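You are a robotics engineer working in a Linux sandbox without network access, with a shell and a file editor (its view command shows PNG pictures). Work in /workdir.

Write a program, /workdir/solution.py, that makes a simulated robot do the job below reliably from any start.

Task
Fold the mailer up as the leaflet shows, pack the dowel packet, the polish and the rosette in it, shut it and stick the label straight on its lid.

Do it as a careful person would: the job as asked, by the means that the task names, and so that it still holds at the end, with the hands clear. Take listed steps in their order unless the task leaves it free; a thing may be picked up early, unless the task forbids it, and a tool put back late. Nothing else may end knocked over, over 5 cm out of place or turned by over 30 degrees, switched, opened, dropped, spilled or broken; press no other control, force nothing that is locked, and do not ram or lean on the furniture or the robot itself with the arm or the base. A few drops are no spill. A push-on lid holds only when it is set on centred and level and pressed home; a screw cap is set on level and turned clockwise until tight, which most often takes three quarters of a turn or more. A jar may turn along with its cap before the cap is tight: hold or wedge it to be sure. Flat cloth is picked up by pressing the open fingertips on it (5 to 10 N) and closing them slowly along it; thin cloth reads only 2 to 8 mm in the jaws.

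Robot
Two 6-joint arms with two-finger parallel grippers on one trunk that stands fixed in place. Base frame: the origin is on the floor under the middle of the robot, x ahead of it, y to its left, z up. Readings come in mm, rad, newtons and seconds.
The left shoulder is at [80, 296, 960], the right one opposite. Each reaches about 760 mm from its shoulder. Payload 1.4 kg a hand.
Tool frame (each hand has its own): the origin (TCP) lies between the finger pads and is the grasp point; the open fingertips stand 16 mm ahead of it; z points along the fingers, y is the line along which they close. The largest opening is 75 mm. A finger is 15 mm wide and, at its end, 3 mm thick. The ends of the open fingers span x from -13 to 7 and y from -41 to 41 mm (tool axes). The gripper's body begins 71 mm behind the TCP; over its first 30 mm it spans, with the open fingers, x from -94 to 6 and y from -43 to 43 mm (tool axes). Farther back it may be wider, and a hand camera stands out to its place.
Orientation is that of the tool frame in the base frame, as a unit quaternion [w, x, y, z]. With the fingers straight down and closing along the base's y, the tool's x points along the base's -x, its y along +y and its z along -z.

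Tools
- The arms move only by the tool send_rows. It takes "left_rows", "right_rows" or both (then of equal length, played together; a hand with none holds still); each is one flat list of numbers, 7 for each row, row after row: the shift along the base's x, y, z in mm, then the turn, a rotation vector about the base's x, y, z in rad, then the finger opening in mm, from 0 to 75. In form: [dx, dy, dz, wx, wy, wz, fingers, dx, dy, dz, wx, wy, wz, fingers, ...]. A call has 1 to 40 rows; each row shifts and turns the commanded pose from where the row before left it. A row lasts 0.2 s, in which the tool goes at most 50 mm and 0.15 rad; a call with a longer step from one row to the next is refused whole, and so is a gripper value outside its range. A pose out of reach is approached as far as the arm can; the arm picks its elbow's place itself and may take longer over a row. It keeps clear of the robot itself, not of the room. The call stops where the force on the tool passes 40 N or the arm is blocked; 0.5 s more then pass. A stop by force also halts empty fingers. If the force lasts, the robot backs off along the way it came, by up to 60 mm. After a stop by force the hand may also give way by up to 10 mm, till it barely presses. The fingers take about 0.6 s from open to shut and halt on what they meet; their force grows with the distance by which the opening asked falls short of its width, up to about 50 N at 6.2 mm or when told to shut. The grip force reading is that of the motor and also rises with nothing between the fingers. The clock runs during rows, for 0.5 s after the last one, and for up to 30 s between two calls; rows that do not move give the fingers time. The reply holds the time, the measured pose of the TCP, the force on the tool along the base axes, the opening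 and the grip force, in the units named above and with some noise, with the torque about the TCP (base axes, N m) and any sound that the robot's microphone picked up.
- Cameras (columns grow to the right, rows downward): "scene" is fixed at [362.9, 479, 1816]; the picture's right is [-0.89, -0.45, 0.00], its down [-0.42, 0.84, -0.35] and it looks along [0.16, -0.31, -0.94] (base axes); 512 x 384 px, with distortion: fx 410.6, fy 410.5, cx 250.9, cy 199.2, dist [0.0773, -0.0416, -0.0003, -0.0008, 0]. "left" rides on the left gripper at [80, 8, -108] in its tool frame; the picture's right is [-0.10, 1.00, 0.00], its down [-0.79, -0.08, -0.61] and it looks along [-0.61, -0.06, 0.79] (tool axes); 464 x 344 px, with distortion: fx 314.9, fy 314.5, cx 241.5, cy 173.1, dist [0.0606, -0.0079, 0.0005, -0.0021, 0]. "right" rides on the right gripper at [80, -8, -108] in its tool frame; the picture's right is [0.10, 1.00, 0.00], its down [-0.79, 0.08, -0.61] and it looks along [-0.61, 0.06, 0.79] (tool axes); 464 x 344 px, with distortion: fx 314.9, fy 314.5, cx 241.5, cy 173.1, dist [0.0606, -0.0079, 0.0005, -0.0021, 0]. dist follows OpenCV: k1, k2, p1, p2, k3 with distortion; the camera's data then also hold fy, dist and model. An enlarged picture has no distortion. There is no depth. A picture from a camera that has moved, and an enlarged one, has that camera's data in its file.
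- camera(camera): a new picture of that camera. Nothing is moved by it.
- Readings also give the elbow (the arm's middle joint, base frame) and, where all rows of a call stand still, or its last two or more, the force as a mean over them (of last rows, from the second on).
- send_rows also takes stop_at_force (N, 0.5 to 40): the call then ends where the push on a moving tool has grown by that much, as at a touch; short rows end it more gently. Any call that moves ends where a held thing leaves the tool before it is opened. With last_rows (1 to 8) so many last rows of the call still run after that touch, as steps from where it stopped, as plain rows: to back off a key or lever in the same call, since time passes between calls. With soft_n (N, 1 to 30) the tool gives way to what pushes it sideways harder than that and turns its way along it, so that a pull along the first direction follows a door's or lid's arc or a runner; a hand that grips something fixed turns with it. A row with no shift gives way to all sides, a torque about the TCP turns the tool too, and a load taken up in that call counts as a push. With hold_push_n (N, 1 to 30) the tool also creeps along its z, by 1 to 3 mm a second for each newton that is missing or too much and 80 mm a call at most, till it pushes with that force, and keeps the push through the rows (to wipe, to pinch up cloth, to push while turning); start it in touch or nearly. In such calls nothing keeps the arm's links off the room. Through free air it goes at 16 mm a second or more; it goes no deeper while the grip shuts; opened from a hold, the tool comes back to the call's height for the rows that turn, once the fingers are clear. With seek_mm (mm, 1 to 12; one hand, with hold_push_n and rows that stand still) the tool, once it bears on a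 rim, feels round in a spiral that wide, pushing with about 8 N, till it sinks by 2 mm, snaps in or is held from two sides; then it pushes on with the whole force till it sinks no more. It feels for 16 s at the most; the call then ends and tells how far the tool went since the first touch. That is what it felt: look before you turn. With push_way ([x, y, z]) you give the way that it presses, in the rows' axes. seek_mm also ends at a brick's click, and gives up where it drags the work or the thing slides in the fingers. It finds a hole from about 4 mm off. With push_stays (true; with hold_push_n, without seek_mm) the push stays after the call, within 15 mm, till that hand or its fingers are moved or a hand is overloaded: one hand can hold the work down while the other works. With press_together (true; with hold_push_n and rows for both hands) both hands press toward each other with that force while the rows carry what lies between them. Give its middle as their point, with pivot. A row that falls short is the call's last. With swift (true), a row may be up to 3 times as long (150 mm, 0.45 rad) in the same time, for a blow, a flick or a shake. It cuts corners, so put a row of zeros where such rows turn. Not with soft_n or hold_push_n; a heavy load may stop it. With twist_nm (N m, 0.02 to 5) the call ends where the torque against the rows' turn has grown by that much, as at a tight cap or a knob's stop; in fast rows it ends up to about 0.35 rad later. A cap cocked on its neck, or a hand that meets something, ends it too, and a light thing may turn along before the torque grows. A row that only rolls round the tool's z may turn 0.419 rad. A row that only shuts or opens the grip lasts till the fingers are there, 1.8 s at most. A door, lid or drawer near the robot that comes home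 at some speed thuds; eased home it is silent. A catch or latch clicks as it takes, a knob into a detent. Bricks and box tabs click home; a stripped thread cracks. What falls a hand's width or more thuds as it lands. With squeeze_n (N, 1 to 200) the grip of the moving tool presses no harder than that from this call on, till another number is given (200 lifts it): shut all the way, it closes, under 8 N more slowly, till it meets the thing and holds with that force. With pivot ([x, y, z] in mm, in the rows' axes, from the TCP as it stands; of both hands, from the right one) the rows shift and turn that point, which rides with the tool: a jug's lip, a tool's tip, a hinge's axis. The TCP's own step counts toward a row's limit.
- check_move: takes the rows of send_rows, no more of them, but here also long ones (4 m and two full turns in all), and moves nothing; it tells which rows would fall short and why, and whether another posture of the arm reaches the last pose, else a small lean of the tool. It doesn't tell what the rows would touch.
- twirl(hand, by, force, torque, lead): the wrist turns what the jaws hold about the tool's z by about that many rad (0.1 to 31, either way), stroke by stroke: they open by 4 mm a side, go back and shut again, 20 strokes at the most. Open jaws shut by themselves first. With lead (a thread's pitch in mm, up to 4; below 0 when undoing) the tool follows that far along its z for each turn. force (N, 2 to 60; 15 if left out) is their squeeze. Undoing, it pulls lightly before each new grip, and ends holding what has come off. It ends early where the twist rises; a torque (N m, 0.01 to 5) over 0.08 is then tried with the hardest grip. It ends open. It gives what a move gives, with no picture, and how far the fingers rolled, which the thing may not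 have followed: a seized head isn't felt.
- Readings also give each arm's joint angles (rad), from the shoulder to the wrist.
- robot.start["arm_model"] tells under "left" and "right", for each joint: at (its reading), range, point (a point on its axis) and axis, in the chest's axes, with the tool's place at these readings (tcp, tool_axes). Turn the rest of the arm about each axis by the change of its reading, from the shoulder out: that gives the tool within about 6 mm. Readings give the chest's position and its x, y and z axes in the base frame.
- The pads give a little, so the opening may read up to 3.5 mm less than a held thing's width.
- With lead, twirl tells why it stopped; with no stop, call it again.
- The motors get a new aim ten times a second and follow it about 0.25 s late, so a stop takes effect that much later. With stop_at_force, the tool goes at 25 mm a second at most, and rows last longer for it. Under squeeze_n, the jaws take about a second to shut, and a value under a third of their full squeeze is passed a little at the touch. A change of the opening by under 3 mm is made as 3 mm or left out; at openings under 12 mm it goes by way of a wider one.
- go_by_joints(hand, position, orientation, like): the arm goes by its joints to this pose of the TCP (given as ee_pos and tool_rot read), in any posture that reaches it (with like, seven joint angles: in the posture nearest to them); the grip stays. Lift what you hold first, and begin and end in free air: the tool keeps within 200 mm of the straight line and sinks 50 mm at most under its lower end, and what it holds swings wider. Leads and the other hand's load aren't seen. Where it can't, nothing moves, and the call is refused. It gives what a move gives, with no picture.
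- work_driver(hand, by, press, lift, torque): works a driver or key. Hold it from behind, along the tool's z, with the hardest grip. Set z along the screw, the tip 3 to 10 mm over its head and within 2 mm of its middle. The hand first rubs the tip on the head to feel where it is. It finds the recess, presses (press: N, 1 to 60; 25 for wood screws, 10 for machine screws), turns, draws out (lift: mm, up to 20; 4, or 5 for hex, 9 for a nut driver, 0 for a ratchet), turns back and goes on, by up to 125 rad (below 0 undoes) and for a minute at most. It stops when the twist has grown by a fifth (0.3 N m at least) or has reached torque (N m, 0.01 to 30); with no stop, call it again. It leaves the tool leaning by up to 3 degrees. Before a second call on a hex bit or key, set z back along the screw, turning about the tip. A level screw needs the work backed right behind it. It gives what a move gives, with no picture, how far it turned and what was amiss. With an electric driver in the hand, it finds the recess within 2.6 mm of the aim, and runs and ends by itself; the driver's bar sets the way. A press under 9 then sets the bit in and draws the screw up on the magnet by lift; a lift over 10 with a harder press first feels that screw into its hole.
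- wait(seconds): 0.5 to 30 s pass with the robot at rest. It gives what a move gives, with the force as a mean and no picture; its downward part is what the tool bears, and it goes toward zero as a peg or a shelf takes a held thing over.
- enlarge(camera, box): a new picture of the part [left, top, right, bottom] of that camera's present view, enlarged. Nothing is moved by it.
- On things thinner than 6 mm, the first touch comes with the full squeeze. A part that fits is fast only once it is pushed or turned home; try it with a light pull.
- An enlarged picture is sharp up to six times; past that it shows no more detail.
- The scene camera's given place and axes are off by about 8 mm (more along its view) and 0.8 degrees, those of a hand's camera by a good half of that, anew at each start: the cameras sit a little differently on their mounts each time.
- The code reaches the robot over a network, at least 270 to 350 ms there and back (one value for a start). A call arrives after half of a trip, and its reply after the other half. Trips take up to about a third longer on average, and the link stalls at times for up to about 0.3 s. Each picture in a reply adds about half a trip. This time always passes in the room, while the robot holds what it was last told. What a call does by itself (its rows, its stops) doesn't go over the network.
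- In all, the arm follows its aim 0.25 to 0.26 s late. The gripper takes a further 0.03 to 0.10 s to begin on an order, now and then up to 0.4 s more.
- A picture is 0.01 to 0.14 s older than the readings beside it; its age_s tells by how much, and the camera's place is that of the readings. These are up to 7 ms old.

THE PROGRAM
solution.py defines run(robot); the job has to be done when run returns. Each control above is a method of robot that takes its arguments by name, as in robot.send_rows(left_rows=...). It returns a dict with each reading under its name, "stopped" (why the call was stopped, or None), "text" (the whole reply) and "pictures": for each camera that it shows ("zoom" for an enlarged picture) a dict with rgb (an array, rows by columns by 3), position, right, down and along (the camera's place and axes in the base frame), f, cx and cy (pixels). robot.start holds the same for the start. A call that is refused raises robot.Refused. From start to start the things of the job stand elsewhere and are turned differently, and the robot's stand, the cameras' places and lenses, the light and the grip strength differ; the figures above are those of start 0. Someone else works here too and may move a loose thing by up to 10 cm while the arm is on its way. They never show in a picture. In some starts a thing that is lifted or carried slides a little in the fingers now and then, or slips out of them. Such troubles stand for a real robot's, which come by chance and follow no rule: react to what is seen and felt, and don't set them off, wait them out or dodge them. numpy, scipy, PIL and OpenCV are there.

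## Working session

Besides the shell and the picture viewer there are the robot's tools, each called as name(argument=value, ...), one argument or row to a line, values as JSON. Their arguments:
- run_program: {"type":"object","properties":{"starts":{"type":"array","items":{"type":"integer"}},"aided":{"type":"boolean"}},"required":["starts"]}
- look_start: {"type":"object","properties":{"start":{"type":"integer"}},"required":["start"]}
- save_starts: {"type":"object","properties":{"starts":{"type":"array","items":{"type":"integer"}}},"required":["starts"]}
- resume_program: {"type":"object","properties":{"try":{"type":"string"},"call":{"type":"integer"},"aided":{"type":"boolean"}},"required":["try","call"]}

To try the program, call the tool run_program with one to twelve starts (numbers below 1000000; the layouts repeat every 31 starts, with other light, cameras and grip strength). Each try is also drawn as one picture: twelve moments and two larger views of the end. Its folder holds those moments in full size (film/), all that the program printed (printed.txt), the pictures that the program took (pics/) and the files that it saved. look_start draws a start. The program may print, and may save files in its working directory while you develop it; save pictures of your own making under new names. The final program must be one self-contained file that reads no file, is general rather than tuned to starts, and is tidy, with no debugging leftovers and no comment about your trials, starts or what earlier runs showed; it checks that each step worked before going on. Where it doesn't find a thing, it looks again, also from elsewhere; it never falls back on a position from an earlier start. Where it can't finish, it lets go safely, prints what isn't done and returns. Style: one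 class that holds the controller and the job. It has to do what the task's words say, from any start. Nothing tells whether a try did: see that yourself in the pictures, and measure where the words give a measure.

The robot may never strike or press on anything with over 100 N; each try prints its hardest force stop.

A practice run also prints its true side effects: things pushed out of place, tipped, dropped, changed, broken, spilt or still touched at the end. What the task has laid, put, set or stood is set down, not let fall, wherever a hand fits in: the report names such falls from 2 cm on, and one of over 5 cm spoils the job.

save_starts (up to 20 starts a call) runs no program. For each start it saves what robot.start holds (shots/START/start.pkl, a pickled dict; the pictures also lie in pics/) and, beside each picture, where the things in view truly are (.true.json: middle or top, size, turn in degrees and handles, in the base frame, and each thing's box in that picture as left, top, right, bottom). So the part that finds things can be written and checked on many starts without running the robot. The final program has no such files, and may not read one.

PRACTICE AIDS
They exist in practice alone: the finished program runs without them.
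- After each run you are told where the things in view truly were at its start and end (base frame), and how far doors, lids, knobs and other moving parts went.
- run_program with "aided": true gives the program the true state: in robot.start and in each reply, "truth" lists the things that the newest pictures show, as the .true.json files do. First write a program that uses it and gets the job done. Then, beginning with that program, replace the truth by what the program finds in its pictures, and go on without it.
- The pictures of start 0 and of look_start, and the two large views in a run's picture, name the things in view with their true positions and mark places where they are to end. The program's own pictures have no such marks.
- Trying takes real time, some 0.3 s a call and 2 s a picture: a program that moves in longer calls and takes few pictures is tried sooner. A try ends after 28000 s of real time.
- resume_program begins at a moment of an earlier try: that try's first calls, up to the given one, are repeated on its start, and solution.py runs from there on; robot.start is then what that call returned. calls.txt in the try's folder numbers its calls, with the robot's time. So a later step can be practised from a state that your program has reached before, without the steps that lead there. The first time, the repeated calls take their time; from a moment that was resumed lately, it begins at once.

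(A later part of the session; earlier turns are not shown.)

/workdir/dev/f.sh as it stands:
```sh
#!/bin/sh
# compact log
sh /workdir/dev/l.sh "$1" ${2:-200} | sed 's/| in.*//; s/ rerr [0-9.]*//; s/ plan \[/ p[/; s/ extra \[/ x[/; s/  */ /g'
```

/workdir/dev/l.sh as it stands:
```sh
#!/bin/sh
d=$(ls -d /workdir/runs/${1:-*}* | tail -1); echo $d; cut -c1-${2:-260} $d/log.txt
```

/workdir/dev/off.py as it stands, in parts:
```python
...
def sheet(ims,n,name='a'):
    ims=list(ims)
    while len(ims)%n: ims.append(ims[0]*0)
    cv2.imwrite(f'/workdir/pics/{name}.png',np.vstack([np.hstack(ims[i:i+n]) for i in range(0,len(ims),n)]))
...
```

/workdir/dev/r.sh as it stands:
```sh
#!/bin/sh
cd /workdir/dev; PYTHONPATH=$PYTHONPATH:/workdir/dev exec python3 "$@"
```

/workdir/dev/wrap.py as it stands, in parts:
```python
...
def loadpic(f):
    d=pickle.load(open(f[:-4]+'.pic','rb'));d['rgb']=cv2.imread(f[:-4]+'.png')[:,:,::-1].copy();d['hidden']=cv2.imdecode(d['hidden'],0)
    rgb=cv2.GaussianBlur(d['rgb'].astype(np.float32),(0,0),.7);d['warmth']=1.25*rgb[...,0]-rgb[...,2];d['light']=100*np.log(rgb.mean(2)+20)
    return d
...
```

```bash
cd /workdir/dev; sh f.sh 074 400 | sed 's/np.float64//g; s/\(\.[0-9]\)[0-9]*/\1/g; s/ lfe=.*lbe=[0-9]*//' | cut -c1-190 | tail -150
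```

```text
/workdir/runs/074_start20
[886] fold roll the right outer wall 4.6
[886] plan right (4.5, -12, 0, -35, 1) 4.6 [-89.7, -28.0, 40.0] [0.0, 0.5, -0.9] [-1.0, 0.0, 0.0] 26.0 0.0
[888] refine left [0.2, -1.5, -2.3] 99.4 190
[890] hold l tipM [-91.0, -27.3, 40.4] err [-1.3, 0.7, 0.4] F [-0.7, -1.3, 0.7] g 8.7
[893] refine right [0.7, -0.7, 0.9] 87.8 209
[895] [25] p[ 0. -0. -0.1] x[0. 0. 0.] r tipM [106.6, -13.3, 38.3] err [1.0, -1.3, -0.7] F [1.1, -1.1, -0.2] g 74.1
[896] rfe=94 row=30 rwt=58 riw=4 
[897] [41] p[-0.2 0. 0.3] x[-0.5 0.3 -0.3] r tipM [98.7, -11.2, 49.0] err [-0.0, 0.8, -3.1] F [0.6, -0.5, -1.6] g 74.1
[898] rfe=94 row=39 rwt=58 riw=4 
[899] [57] p[-0.7 0. 0.5] x[ 0.9 -0.4 1. ] r tipM [93.2, -11.4, 59.9] err [0.2, 0.6, -1.6] F [-1.0, 0.6, -1.4] g 74.1
[900] rfe=94 row=53 rwt=58 riw=4 
[901] [73] p[-1.2 0. 0.4] x[ 1.5 -0.8 1.7] r tipM [87.3, -12.4, 67.7] err [0.8, -0.4, -0.4] F [0.4, 0.6, -0.1] g 74.1
[902] rfe=94 row=69 rwt=58 riw=4 
[903] [89] p[-1.7 0. 0. ] x[ 1.1 -0.6 1.4] r tipM [72.7, -11.4, 71.9] err [1.2, 0.6, 0.3] F [2.6, 0.4, -0.2] g 74.1
[904] rfe=94 row=90 rwt=58 riw=4 
[905] [89, 64, 3] p[-2. 0. -0.] x[0. 0. 0.] r tipM [69.6, -8.7, 61.8] err [-2.3, 3.3, -0.1] F [0.6, 1.3, -2.2] g 51.5
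[906] rfe=94 row=90 rwt=61 riw=4 
[907] [89, 67, 16] p[-2.1 0. -0.4] x[ 1.4 -1. 1.3] r tipM [65.6, -11.4, 60.7] err [-3.6, 0.6, 4.4] F [2.8, -0.1, 1.0] g 51.5
[908] rfe=94 row=90 rwt=70 riw=5 
[909] [89, 70, 30] p[-1.9 0. -0.9] x[ 1.4 -0.9 0.7] r tipM [63.2, -12.3, 53.5] err [-4.7, -0.3, 3.4] F [2.9, 0.7, 0.9] g 51.5
[910] rfe=94 row=89 rwt=85 riw=7 
[911] [89, 74, 43] p[-1.4 0. -1.2] x[ 1.7 -0.7 0.4] r tipM [67.4, -12.7, 41.6] err [-1.1, -0.7, 2.7] F [2.4, -0.2, 2.5] g 48.4
[912] rfe=94 row=88 rwt=98 riw=13 
[913] [89, 77, 57] p[-0.8 0. -1.3] x[ 1.5 -0.4 -0.2] r tipM [68.0, -12.6, 31.1] err [-3.0, -0.6, 3.9] F [0.2, -1.1, 3.7] g 42.5
[914] rfe=92 row=88 rwt=98 riw=27 
[915] [89, 80, 70] p[-0.1 0. -1.1] x[ 1.4 -0.1 -0.9] r tipM [76.0, -12.2, 16.6] err [0.5, -0.2, -1.0] F [-1.3, -0.4, 1.6] g 33.8
[916] rfe=90 row=88 rwt=98 riw=53 
[918] pinched r tipM [83.5, -11.7, 25.9] err [-3.6, 0.4, -4.9] F [-1.7, 1.9, -1.2] g 22.6
[919] peek rfe=89 row=88 rwt=94 riw=66 
[921] eased r tipM [83.6, -12.7, 19.3] err [-0.7, 1.1, 0.4] F [-0.0, 0.1, 3.7] g 22.9
[922] peek rfe=89 row=90 rwt=89 riw=72 
[924] pinched r tipM [87.9, -11.9, 21.6] err [4.3, 0.7, -2.7] F [0.2, 1.4, -0.9] g 9.0
[925] peek rfe=89 row=90 rwt=70 riw=109 
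[927] eased r tipM [88.7, -13.1, 17.9] err [0.4, 0.0, -1.0] F [-1.1, -1.5, -0.6] g 15.2
[928] peek rfe=89 row=89 rwt=80 riw=99 
[929] TEXT heard: click
[930] pinched r tipM [90.6, -12.5, 20.4] err [1.9, 0.6, -2.5] F [-0.5, 0.7, -2.6] g 8.7
[931] peek rfe=89 row=89 rwt=81 riw=98 
[933] eased r tipM [89.7, -13.2, 15.8] err [-0.2, 0.7, -0.7] F [0.1, 0.5, 2.3] g 15.8
[934] peek rfe=89 row=89 rwt=81 riw=97 
[939] MARK done t 2698.3
[941] match 1 76.2 250.4 []
[941] seen [455.4, 129.9, -110.5] fw=88 bw=90 l=11 rbe=89 low=89 row=89 lwt=86 rwt=86 liw=92 riw=92 | true (([458.0, 132.0, 743.0], -110.0), ([455.0, 134.0, 741.0], -110.0)) 0.8
[941] MARK roll the right outer wall t 2704.6
[941] MARK STEP fold up the tray t 2704.6
[942] from above dowel packet (array([ 424.7, -199.6, 749.5]), 102, 0.7)
[944] from near dowel packet (array([ 421.3, -199. , 749.5]), 111, 0.9) {'name': 'dowel packet', 'centre': [427.0, -198.0, 750.0], 'size': [56.0, 36.0, 20.0], 'yaw': 113.0, 'tilt': 0, 'foot_
[944] pack dowel packet None
[946] best 205.7 3 40
[946] target [425.4, 99.9, -110.5] ('left', 3, array([ 425.3, 99.9, -110.5]))
[948] refine left [-0.9, 1.4, 0.6] 57.6 140
[950] taken l tipM [-30.4, -50.2, 36.5] err [-0.4, 1.4, 0.5] F [1.8, -2.1, 0.9] g 2.5
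[951] slid l tipM [-31.9, -50.2, 36.0] err [-1.9, 1.4, 0.0] F [-1.5, 2.1, 0.6] g 2.5
[955] match 1 75.5 234.0 []
[955] seen [428.8, 101.1, -110.6] fw=88 bw=90 l=12 rbe=89 low=89 row=89 lwt=86 rwt=86 liw=92 riw=92 | true (([432.0, 103.0, 743.0], -110.0), ([428.0, 104.0, 741.0], -110.0)) 0.7
[955] MARK relocated t 2753.2
[956] from above dowel packet (array([ 424.8, -199.4, 749.5]), 102, 0.7)
[958] from near dowel packet (array([ 421.3, -198.2, 749.5]), 114, 0.9) {'name': 'dowel packet', 'centre': [427.0, -198.0, 750.0], 'size': [56.0, 36.0, 20.0], 'yaw': 113.0, 'tilt': 0, 'foot_
[958] pack dowel packet ((14.7), ((0.2), (4.5), (-14.7), (1.0), (34.2), array([294, 30]), (-178.9)))
[960] before dowel packet [2.1, -1.0, 0.0]
[962] round it r tipM [279.8, 100.3, 8.3] err [-0.9, -0.2, 0.5] F [-0.2, 0.2, -0.2] g 74.7
[963] gripped r tipM [280.9, 100.3, 8.0] err [0.2, -0.2, 0.2] F [0.8, 0.6, 4.1] g 54.9
[966] refine right [-0.4, -3.5, -1.8] 206.3 312
[971] down r tipM [5.9, -11.5, 13.7] err [1.4, -0.1, -0.4] F [-0.2, -0.2, 0.5] g 54.9
[972] peek fw=89 row=89 rwt=81 riw=97 lfe=89 bw=89 low=89 lwt=88 liw=90 l=9 
[973] TEXT heard: crack
[977] match 1 76.3 223.9 []
[977] seen [428.8, 101.2, -110.6] fw=88 bw=90 l=12 rbe=89 low=89 row=89 lwt=86 rwt=86 liw=92 riw=92 | true (([432.0, 103.0, 743.0], -110.0), ([428.0, 104.0, 741.0], -110.0)) 0.7
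[977] MARK packed t 2821.6
[977] MARK STEP pack the dowel packet t 2821.6
[978] from above polish (array([ 318.9, -364. , 749.5]), 0, 0.9)
[980] from near polish (array([ 317.3, -365.2, 749.5]), 0, 0.9) {'name': 'polish', 'centre': [323.0, -365.0, 749.0], 'size': [45.0, 45.0, 18.0], 'yaw': -75.0, 'tilt': 0, 'foot_top_z': [740.0
[980] pack polish ((0.8), ((10.1), (37.2), (17.1), (-1.0), (48.4), array([315, 55]), (-316.0)))
[982] before polish None
[984] from above polish (array([ 318.9, -364. , 749.5]), 0, 0.9)
[986] from near polish (array([ 317.5, -364.7, 749.5]), 0, 0.9) {'name': 'polish', 'centre': [323.0, -365.0, 749.0], 'size': [45.0, 45.0, 18.0], 'yaw': -75.0, 'tilt': 0, 'foot_top_z': [740.0
[986] pack polish ((0.9), ((10.1), (37.2), (17.1), (-1.0), (48.4), array([315, 55]), (-316.0)))
[989] before polish None
[992] from above polish (array([ 318.9, -364.2, 749.5]), 0, 0.9)
[994] from near polish (array([ 317.1, -365.4, 749.5]), 0, 0.9) {'name': 'polish', 'centre': [323.0, -365.0, 749.0], 'size': [45.0, 45.0, 18.0], 'yaw': -75.0, 'tilt': 0, 'foot_top_z': [740.0
[994] pack polish ((0.7), ((10.3), (37.2), (17.1), (-1.0), (48.4), array([315, 55]), (-316.0)))
[994] Traceback (most recent call last):
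 File "/workdir/dev/wrap.py", line 82, in go_on
 s.persist(step);s.mark('STEP '+name)
 ~~~~~~~~~^^^^^^
 File "/workdir/dev/job.py", line 2416, in persist
 if not step():
 ~~~~^^
 File "/workdir/dev/job.py", line 2336, in pack
 self.begin(f"pack the {name}")
 ~~~~~~~~~~^^^^^^^^^^^^^^^^^^^^
 File "/workdir/dev/wrap.py", line 87, in begin
 if s.tries[name]>getattr(s,'most',9): raise TimeoutError('tries '+name)
 ^^^^^^^^^^^^^^^^^^^^^^^^^^^^^^^^^
TimeoutError: tries pack the polish
```

```bash
cd /workdir/dev; cat > /tmp/x.py <<'EOF'
from off import *
ims=[]
for n in ('0958r','0960r','0966r','0972s','0977s','0980r','0982r','0989r'):
    p=loadpic(f'/workdir/runs/074_start20/p{n}.png');im=p['rgb'][:,:,::-1].copy()
    cs=cv2.findContours(p['hidden'],cv2.RETR_LIST,cv2.CHAIN_APPROX_NONE)[0];cv2.drawContours(im,cs,-1,(0,255,0),1)
    im=cv2.resize(im,(464,344));cv2.putText(im,n,(5,20),0,.7,(0,255,255),2);ims.append(im)
sheet(ims,4)
EOF
./r.sh /tmp/x.py
```

```text
(no output)
```

View /workdir/pics/a.png

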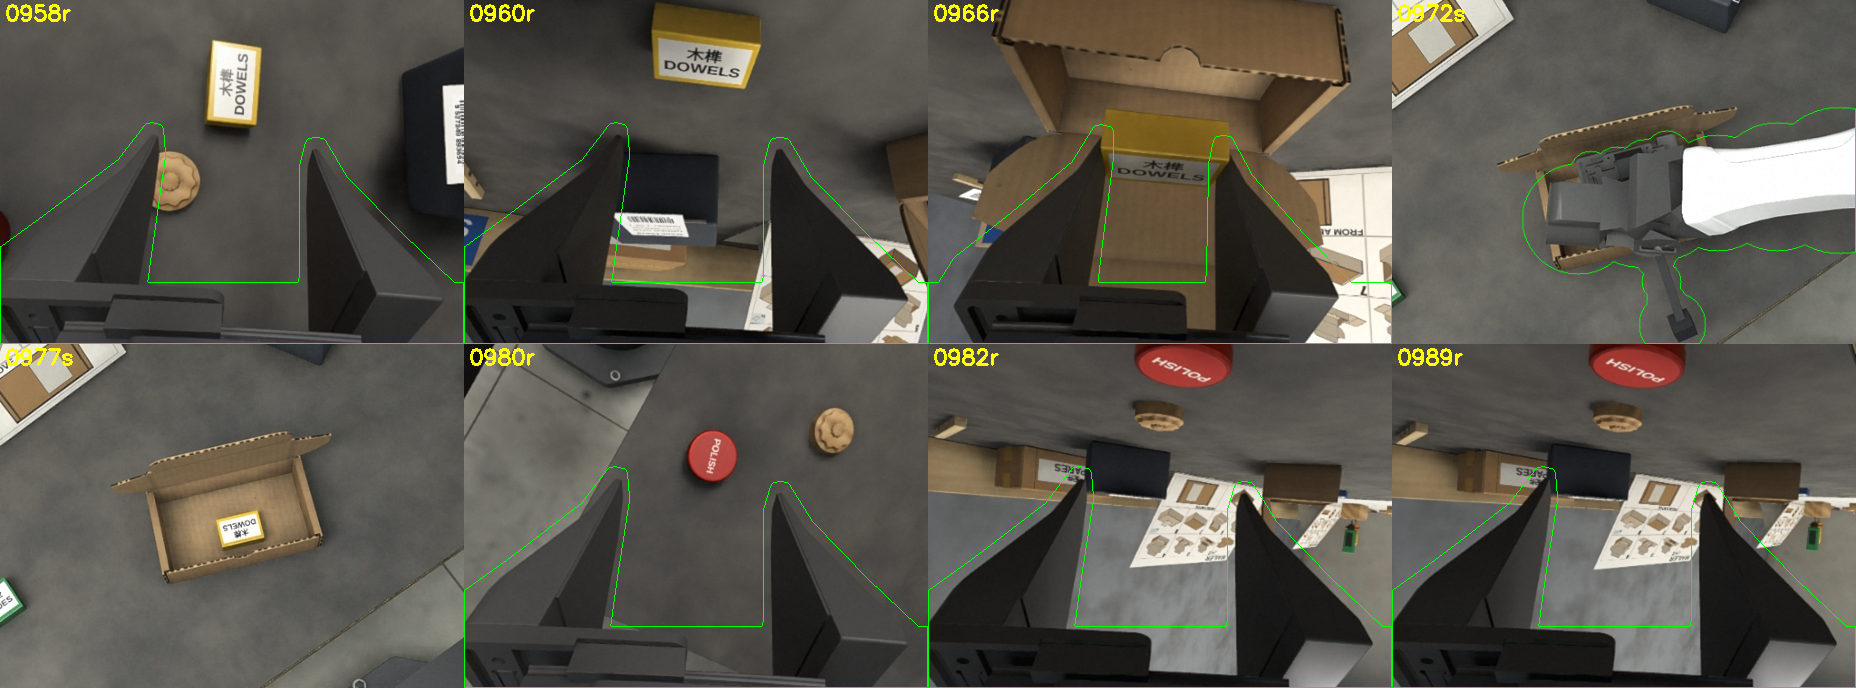

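```bash
cd /workdir; ls; cd dev; wc -l src/*.py; cat ../solution.py; cat wrap.py
```

```text
dev
pics
runs
shots
solution.py
start0
state
   441 src/10_head.py
   362 src/20_arm.py
   250 src/30_vision.py
   147 src/40_find.py
   130 src/45_inspect.py
   229 src/50_plan.py
   327 src/60_fold.py
   271 src/70_do.py
   290 src/80_job.py
  2447 total
import sys; sys.path.insert(0,'/workdir/dev')
from wrap import *
def run(robot):
    b=Dev(robot,('069',886));b.tries.clear()
    b.watched=('shut the lid','roll the right outer wall','fold the tuck','fold the left wing')
    b.go_on(1,cap=1500,most=2)
import pickle,json,sys,os,time,traceback,glob,subprocess
from job import *
del run
def fmt(x):
    if isinstance(x,(np.ndarray,float,np.floating)): return np.round(x,1).tolist()
    return x
LOC={'mailer':(0,0),'mailer back wall':(0,78.2),'mailer front wall':(0,-77.8),'mailer lid':(0,154.4)}
for s_,n_ in((1,'right'),(-1,'left')):
    for k_,v_ in{'back ear':(112,76.7),'front ear':(112.2,-76.6),'inner wall':(178.8,0),'outer wall':(120,0),'wall top':(149.8,0),'lid wing':(101,155.4)}.items():LOC[f'mailer {n_} {k_}']=(s_*v_[0],v_[1])
def truepose(T):
    T=[t for t in T if t['name'] in LOC and t['centre'][2]<743]
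    a=np.array([complex(*LOC[t['name']]) for t in T]);b=np.array([complex(*t['centre'][:2]) for t in T])
    z=((b-b.mean())*np.conj(a-a.mean())).sum();z/=abs(z);o=b.mean()-z*a.mean();return vec(o.real,o.imag,np.degrees(np.angle(z)))
STD={'time','chest position','chest axes'}|{h+'_'+k for h in SIDES for k in('ee_pos','tool_rot','wrist_force','moment','gripper_width','grip_force','joint angles','elbow')}
def short(n): return ''.join(w[0] for w in n.split())
def pname(t): return t['name'][7:].replace('lid wing','wing').replace('lid tuck','tuck').replace('tuck flap','tuck')
def upgrade(s):
    for k,v in dict(away=['right','left'],corrected={h:0*Z for h in SIDES},best=dict(s.angles),tries=Counter(),clicks=0,packed={},carried={}).items(): s.__dict__.setdefault(k,v)
class Dev(MailerJob):
    def __init__(s,robot,resume=None):
        f=open('log.txt','w')
        if resume:
            s.__dict__.update(pickle.load(open(glob.glob(f'/workdir/runs/{resume[0]}*/st_{resume[1]}.pkl')[0],'rb')));s.robot=robot
            if s.feeder is None: s.feeder=np.zeros((0,3))
            s.map_room();upgrade(s)
            if 'friction' not in s.__dict__: s.friction={h:FRICTION.copy() for h in SIDES};s.doubt={h:np.diag(DOUBT**2) for h in SIDES}
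        else:
            s.n=0;s.truth={};s.fresh=[];super().__init__(robot);s.upd(robot.start)
        s.f=f;s.keep=True
    def upd(s,r):
        if r.get('truth'): s.fresh=[t['name'] for t in r['truth']]
        for t in r.get('truth') or []: s.truth[t['name']]=t
    def say(s,*a): print(f'[{s.n}]',*map(fmt,a),file=s.f,flush=True)
    note=say
    def mark(s,name=''):
        pickle.dump({k:v for k,v in s.__dict__.items() if k not in('robot','f','room')},open(f'st_{s.n}.pkl','wb'));s.say('MARK',name,'t',s.now['time'])
    def call(s,name,**k):
        if s.now['time']>getattr(s,'cap',1e9): raise TimeoutError('cap')
        before={h:s.joints(h) for h in SIDES};r=super().call(name,**k);s.n+=1;s.upd(r)
        if name=='send_rows' and getattr(s,'verbose',0):
            for h in SIDES:
                if h+'_rows' in k:
                    D=lambda a:' '.join(f'{v:5.2f}' for v in np.degrees(a));q=s.joints(h);M,o=box_frame(s.place)
                    s.say(h[0],len(k[h+'_rows'])//7,'dq',D(q-before[h]),'| lag',D(s.command[h]-q),'| e',D(s.aim[h]-s.links(h)),'| w',D(s.friction[h]),(s.pose(h)[0]-s.goal(h)[0])@M)
        if r.get('stopped'): s.say('STOPPED',r['stopped'])
        for l in r['text'].split('\n'):
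            if name=='send_rows' and l.split(':')[0] not in STD and 'joints allow' not in l and 'mean force' not in l and 'stops so far' not in l and 'stopped in' not in l: s.say('TEXT',l[:300])
        return r
    def force(s,h): return np.array(s.now[h+"_wrist_force"],float)
    def look(s,hand=None,box=None):
        pic=super().look(hand,box)
        if s.keep:
            name=f"p{s.n:04d}{(hand or 's')[0]}"
            cv2.imwrite(name+'.png',pic['rgb'][:,:,::-1])
            d={k:v for k,v in pic.items() if k not in('rgb','warmth','light','hidden')}
            d.update(hidden=cv2.imencode('.png',pic['hidden'])[1],truth={n:s.truth[n] for n in s.fresh},place=s.place,angles=dict(s.angles),poses={h:(*s.pose(h),s.width(h),s.links(h)) for h in SIDES})
            pickle.dump(d,open(name+'.pic','wb'))
        return pic
    def tang(s):
        return ' '.join(short(pname(t))+'='+str(int(t['now'])) for t in s.truth.values() if t.get('now') and t['name'] in s.fresh)
    def take_truth(s):
        for t in s.truth.values():
            if 'now' in t and pname(t) in s.angles and t['name'] in s.fresh: s.angles[pname(t)]=float(t['now'])
    def st(s,h,tag=''):
        p,R=s.pose(h);g,G=s.goal(h);M,o=box_frame(s.place)
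        s.say(tag,h[0],'tipM',(p-o)@M,'err',(p-g)@M,'rerr',np.degrees(np.linalg.norm(log(R@G.T))),'F',s.force(h)@M,'g',s.width(h))
    def tq(s,h,tag=''):
        q=s.joints(h);p,R,pts,ax=s.forward(h,q);J=np.vstack([cross(ax,p-pts).T/1000,ax.T]);t=-J.T@np.r_[s.force(h),s.now[h+'_moment']];lag=s.command[h]-q
        s.say(tag,h[0],'lag',np.degrees(lag),'tq',np.round(t,2).tolist(),'K',(t/lag).round().tolist(),'F',s.force(h))
    def W(s,p,R=None,g=None,F=None):
        M,o=box_frame(s.place)
        return (None if p is None else o+M@vec(*p),None if R is None else M@R,g,None if F is None else M@vec(*F))
    def snap(s,name='',p=(0,0,20),w=420):
        pic=s.zoom(s.W(p)[0],w);t=s.truth.get('mailer inside');s.say(name,s.tang(),'| in',t and (t.get('top'),t['yaw']));return pic
    def closeup(s,h):
        if getattr(s,'peeking',1): s.look(h,(170,110,310,215))
    def where(s,e): return [f.name for f in traceback.extract_tb(e.__traceback__)][1:]
    def go_on(s,first,last=99,cap=1e9,most=9):
        s.cap=s.now['time']+cap;s.most=most
        try:
            for name,step in list(s.steps().items())[first:last]:
                s.persist(step);s.mark('STEP '+name)
            s.park(*SIDES)
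        except Exception: s.say(traceback.format_exc())
    def begin(s,name):
        super().begin(name)
        if s.tries[name]>getattr(s,'most',9): raise TimeoutError('tries '+name)
        s.watching=name in getattr(s,'watched',())
    def watch(s):
        if getattr(s,'watching',0): s.peek('')
    def peek(s,tag='peek'):
        if getattr(s,'peeking',1): s.snap(tag,w=520,p=(0,30,30))
    def check(s,*outcomes):
        t=time.process_time();s.inspect(*outcomes);s.say('seen',s.place,' '.join(f'{short(n)}={a:.0f}' for n,a in s.angles.items() if abs(a)>.5),'| true',s.tang(),s.tplace(),round(time.process_time()-t,1))
    def tplace(s):
        t=s.truth.get('mailer inside');m=s.truth.get('mailer');return t and (t.get('top') or t.get('centre'),t['yaw']),m and (m['centre'],m['yaw'])
def loadpic(f):
    d=pickle.load(open(f[:-4]+'.pic','rb'));d['rgb']=cv2.imread(f[:-4]+'.png')[:,:,::-1].copy();d['hidden']=cv2.imdecode(d['hidden'],0)
    rgb=cv2.GaussianBlur(d['rgb'].astype(np.float32),(0,0),.7);d['warmth']=1.25*rgb[...,0]-rgb[...,2];d['light']=100*np.log(rgb.mean(2)+20)
    return d
def loadstate(run,n):
    s=Dev.__new__(Dev);s.__dict__.update(pickle.load(open(glob.glob(f'/workdir/runs/{run}*/st_{n}.pkl')[0],'rb')));s.f=sys.stdout;upgrade(s);s.map_room();return s
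```

```bash
cd /workdir/dev; cat src/70_do.py
```

```text
    # ---------------------------------------------------------------- working on the card

    def at(self, tip, R=None, opening=None, force=None, **_):
        """A stop for a move, from its values in the box's frame."""
        M, origin = box_frame(self.place)
        pushes = force is not None and force.any()
        return origin + M @ tip, None if R is None else M @ R, opening, M @ force if pushes else None

    def tip(self, hand):
        M, origin = box_frame(self.place)
        return (self.pose(hand)[0] - origin) @ M

    def touch_down(self, hand, tip):
        """Lower the fingers till they bear on what lies at about this place; tells how much higher they are."""
        self.move(hand, self.at(tip + 8 * Z), step=12, exact=3)
        self.move(hand, self.at(tip + 3 * Z), exact=1.2)
        self.move(hand, self.at(tip, force=-3 * Z), self.at(tip, force=-5 * Z))
        self.st(hand, "touch")
        return (self.tip(hand)[2] - tip[2]) * Z

    def take_hold(self, hand, tip, force):
        """Press the mailer down with a force or, with none, clamp its wall."""
        if not force:
            self.move(hand, self.at(tip), step=12, exact=1.5)
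            self.move(hand, (None, None, 0), rest=2, squeeze_n=200)
            if self.width(hand) < 0.8:
                raise Failure(f"the {hand} hand missed the wall")
            return
        self.move(hand, self.at(tip + 5 * Z), step=12, exact=2.5)
        press = [self.at(tip, force=-share * force * Z) for share in (0, 0.3, 0.6, 1)]
        if not self.move(hand, *press, step=6):
            raise Failure(f"the {hand} hand cannot hold the mailer down")

    def let_go(self, hand, hold):
        if hold[0]["opening"] == CLAMP:
            self.move(hand, (None, None, CLAMP), rest=1)
        self.move(hand, self.at(hold[0]["tip"] + 4 * Z), self.at(**hold[1]), step=12)

    def follow(self, hand, way, most=3.0):
        """Go along a way stop by stop, adding up to so much to the planned push; tells how many stops were reached."""
        extra = 0 * Z
        for i, s in enumerate(way):
            for again in (True, False):
                free = self.move(hand, self.at(**{**s, "force": s["force"] + extra}), step=12)
                self.st(hand, f"{[round(a) for a in s['folds'].values()]} plan {s['force'].round(1)} extra {extra.round(1)}")
                self.watch()
                lag = s["tip"] - self.tip(hand)
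                if np.linalg.norm(lag) > (26 if free and again else 17 if free or again else 7):
                    return i
                J = box_frame(self.place)[0].T @ self.true_pose(hand, self.aim[hand])[2][:3]
                extra = extra + 0.7 * np.linalg.solve(J / STIFFNESS @ J.T + 0.3 * np.eye(3), lag)
                extra *= min(1, most / (np.linalg.norm(extra) + 1e-9))
                if np.linalg.norm(lag) < (3 if s is way[-1] or not free else 12):
                    break
        return len(way)

    def swing(self, hand, way):
        self.move(hand, self.at(**way[1]), step=12, exact=1.5)
        reached = self.follow(hand, way[2:])
        self.peek()
        self.retrace(hand, way[:reached + 3])

    def retrace(self, hand, way):
        """Go back along a way, so that the card springs back gently."""
        self.move(hand, *(self.at(**{**s, "force": None}) for s in way[-2::-1]), step=25)

    def crease(self, hand, way):
        self.move(hand, self.at(**way[1]), step=12, exact=1.5)
        reached = self.follow(hand, way[2:-2])
        if reached < len(way) - 7:
            return self.retrace(hand, way[:reached + 3])
        self.move(hand, *(self.at(**s) for s in way[-2:]), step=10)
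        self.peek()

    def roll(self, hand, way):
        """The jaws rise as they close on the double wall, so that its tab clears the base, and pinch it till it clicks."""
        self.move(hand, self.at(**way[1]), step=12, exact=1.5)
        inward, clicks = np.sign(way[6]["force"]) * X, self.clicks
        reached = self.follow(hand, way[2:6] + shifted(way[6:7], 6 * inward))
        way = shifted(way, np.clip((self.tip(hand) - way[6]["tip"]) @ inward - 1, -2, 5) * inward)
        reached += self.follow(hand, way[7:-4]) if reached == 5 else 0
        if reached < len(way) - 7:
            tip, R = self.pose(hand)
            return self.move(hand, (tip, None, 74), (tip - 60 * R[:, 2],), step=8)
        self.move(hand, *(self.at(**s) for s in way[-4:-1]), step=2.5, rest=1, squeeze_n=20)
        for pinch in range(3):
            self.move(hand, (None, None, 0), rest=4, squeeze_n=20)
            self.st(hand, "pinched")
            self.peek()
            self.move(hand, self.at(self.tip(hand), force=-4 * Z), rest=2, step=3, squeeze_n=8)
            self.move(hand, self.at(self.tip(hand)), (None, None, 15), step=1.5, rest=2)
            self.st(hand, "eased")
            self.peek()
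            if self.clicks > clicks:
                break
            self.move(hand, self.at(self.tip(hand) + 5 * Z, None, 18), step=3)
        self.move(hand, (None, None, way[-1]["opening"]), self.at(**way[-1]), step=8, squeeze_n=200)

    def scoop(self, hand, way):
        way = shifted(way, self.touch_down(hand, way[1]["tip"]))
        self.move(hand, self.at(way[2]["tip"], force=1.3 * way[2]["force"] - 3 * Z), step=3, rest=2)
        self.st(hand, "loaded")
        self.move(hand, *(self.at(**s) for s in way[2:]), step=5, rest=2)
        self.st(hand, "up")
        self.peek()
        self.move(hand, self.at(way[-1]["tip"]), self.at(way[-1]["tip"] - 25 * unit(way[2]["force"])), step=8)

    def spread_in_notch(self, hand, tip):
        """Set the shut fingers on the table in the flat front wall's notch and spread them; tells how much higher they are."""
        self.move(hand, self.at(tip + self.touch_down(hand, tip), None, 18, vec(0, 1.5, -4)), step=3, rest=2)
        self.st(hand, "spread")
        self.closeup(hand)
        return (self.tip(hand)[2] - tip[2]) * Z

    def lift_by_notch(self, hand, way):
        way = shifted(way, self.spread_in_notch(hand, way[1]["tip"]))
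        self.follow(hand, way[3:])
        self.closeup(hand)
        self.peek()
        self.move(hand, *(self.at(**{**s, "force": None}) for s in way[-2:4:-1]))
        self.move(hand, (None, None, 0), rest=1)
        self.move(hand, self.at(self.tip(hand) + vec(0, -25, 25)))

    def shut(self, hand, way):
        """Guide the tuck in, then press the lid home."""
        self.move(hand, self.at(**way[1]), step=12, exact=1.5)
        reached, clicks = self.follow(hand, way[2:-1]), self.clicks
        for force in (5, 10, 18) if reached == len(way) - 3 else ():
            self.move(hand, self.at(way[-2]["tip"], force=-force * Z), step=4, rest=2)
            self.st(hand, "pressed")
            self.peek()
            if self.clicks > clicks:
                break
        self.move(hand, self.at(self.tip(hand), None, 70), self.at(self.tip(hand) + 50 * Z), step=8)

    def fetch(self, name, grip):
        """Take a thing off the table with the right hand, unless it has been moved; tells whether it is held."""
        middle = self.things[name]["middle"]
        tip, R = grip_pose(middle * [1, 1, 0] + TABLE * Z, *grip)
        self.go("right", tip + 70 * Z, R, 75)
        seen = self.find_things(self.look("right")).get(name)
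        self.note("before", name, seen and (seen["middle"] - middle).round(1))
        if np.linalg.norm(seen["middle"] - middle) > 9 if seen else self.tries[f"pack the {name}"] < 3:
            return False
        self.move("right", (tip + 25 * Z,), exact=2)
        self.move("right", (tip,), step=8, exact=2)
        self.st("right", "round it")
        if self.pose("right")[0][2] - tip[2] < 6:
            self.move("right", (None, None, 0), rest=3, squeeze_n=15)
            self.st("right", "gripped")
        if not self.holding(name):
            self.move("right", (None, None, 75), rest=1, squeeze_n=200)
        self.move("right", (tip + 70 * Z,), step=10)
        return self.holding(name)

    def put_back(self, thing, grip):
        tip, R = grip_pose(thing["middle"] * [1, 1, 0] + TABLE * Z, *grip)
        self.go("right", tip + 70 * Z, R, load=28)
        self.move("right", (tip,), step=8, exact=2)
        self.move("right", (None, None, 75), rest=2, squeeze_n=200)
        self.move("right", (tip + 70 * Z,))

    def holding(self, name):
        return any(size and -6 < self.width("right") - size < 5 for size in THINGS[name][:2])

    def set_down(self, name, plan):
        """Carry a thing into the tray and let go of it, unless it has slipped from the fingers."""
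        way, (x, y, *_, yaw) = plan["way"], plan["settings"][1:]
        self.go("right", *self.at(**way[0])[:2], load=28)
        self.refine("right")
        self.move("right", self.at(way[1]["tip"]), exact=1.5)
        if not self.holding(name):
            return
        self.move("right", *(self.at(s["tip"]) for s in way[2:]), step=8, exact=2)
        self.st("right", "down")
        self.peek()
        self.packed[name] = block((x, y), THINGS[name], yaw) + (CARD - TABLE) * Z
        self.move("right", (None, None, self.width("right") + 9), rest=2, squeeze_n=200)
        self.move("right", *(self.at(s["tip"]) for s in way[-2::-1]), step=8)

    def peel(self, hand, grip):
        """Take the label by its free end and peel it off the feeder; tells whether it is off."""
        tips, R = self.peel_way(*grip)
        self.go(hand, tips[0], R, 34)
        self.move(hand, (tips[1],), exact=2)
        self.move(hand, (tips[2],), step=8, exact=1.5)
        self.move(hand, (None, None, 0), rest=3, squeeze_n=200)
        self.st(hand, "pinched")
        self.move(hand, *((tip,) for tip in tips[3:]), step=5)
        self.st(hand, "peeled")
        left = self.find_label(self.zoom(self.label[0], 330))
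        return self.width(hand) > 0.15 or left is None or np.linalg.norm(left[0] - self.label[0]) > 10

    def lay(self, hand, side, grip):
        """Carry the label to the lid, see how it sits in the fingers, and lay it on."""
        way = self.lay_way(side, grip)
        self.go(hand, *self.at(**way[0])[:2], load=70)
        self.refine(hand)
        self.move(hand, self.at(**way[1]), exact=1.5)
        way = self.lay_way(side, grip, *self.held_label(hand, side))
        self.move(hand, self.at(**way[1]), exact=1.5)
        self.peek()
        for s in way[2:6]:
            self.move(hand, self.at(**s), step=5, exact=None if s is way[5] else 2)
        self.peek()
        self.carried = {}
        self.move(hand, self.at(**way[6]), step=3, rest=2)
        self.move(hand, self.at(**way[7]), step=3)
        self.move(hand, self.at(**way[8]))

    def dab(self, hand, way):
        for s in way[1:-1]:
            self.move(hand, self.at(s["tip"] + 8 * Z), exact=3)
            self.move(hand, *(self.at(s["tip"], force=-force * Z) for force in (0, 3, 5)), step=4, rest=3)
            self.st(hand, "dab")
            self.move(hand, self.at(s["tip"] + 12 * Z), step=6)
        self.move(hand, self.at(**way[-1]))

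    def carry_out(self, plan, action):
        """One hand holds the card, if need be, while the other works."""
        hand, hold = plan["hand"], plan.get("hold")
        self.note("plan", hand, plan["settings"], plan["score"], *((hold[0]["tip"], hold[0]["R"][:, 2], hold[0]["R"][:, 1], hold[0]["opening"], plan["press"]) if hold else ()))
        self.park(*SIDES)
        if hold:
            self.go(OTHER[hand], *self.at(**hold[1])[:3])
            self.refine(OTHER[hand])
        try:
            if hold:
                self.take_hold(OTHER[hand], hold[0]["tip"], plan["press"])
                self.st(OTHER[hand], "hold")
            self.go(hand, *self.at(**plan["way"][0])[:3])
            self.refine(hand)
            action(hand, plan["way"])
            self.park(hand)
        finally:
            if hold:
                self.let_go(OTHER[hand], hold)

    def slide(self, hand, grip, path):
        """Take the mailer by a handle and slide it through a row of places."""
        def pose(place):
            return self.handle_pose(hand, grip, *box_frame(place))

        self.park(OTHER[hand])
        tip, R = pose(self.place)
        pressed, spread = grip["R"] is None, 0 < grip["opening"] < 20
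        free, held = (0, grip["opening"]) if spread else (grip["opening"], 0)
        self.go(hand, tip - 45 * R[:, 2], R, free)
        self.refine(hand)
        path = uniform_filter1d(np.r_[[self.place], path[1:], path[-1:]], 3, axis=0, mode="nearest")
        if spread and grip["tip"][2] < 5:
            grip = {**grip, "tip": grip["tip"] + self.spread_in_notch(hand, grip["tip"] * [1, 1, 0])}
        else:
            self.move(hand, pose(self.place), step=12, exact=None if pressed else 1.2)
        self.move(hand, (*pose(self.place), held, -6 * Z if pressed else None), rest=1)
        self.st(hand, "taken")
        for first in range(1, len(path), 4):
            if spread and self.width(hand) > held - 0.6 or not spread and not pressed and self.width(hand) < 0.8:
                break
            stops = []
            for place in path[first:first + 4]:
                ahead = unit(pose(place)[0] - pose(self.place)[0] + 1e-6)
                stops.append((*pose(place), held, 3 * ahead - 6 * Z if pressed else None))
                self.place = place
            self.move(hand, *stops, step=10)
            self.st(hand, "slid")
        tip, R = self.pose(hand)
        self.place = self.place + (tip - pose(self.place)[0]) * [1, 1, 0]
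        self.move(hand, (tip, None, free), rest=1)
        self.move(hand, (tip - 35 * R[:, 2],))
```

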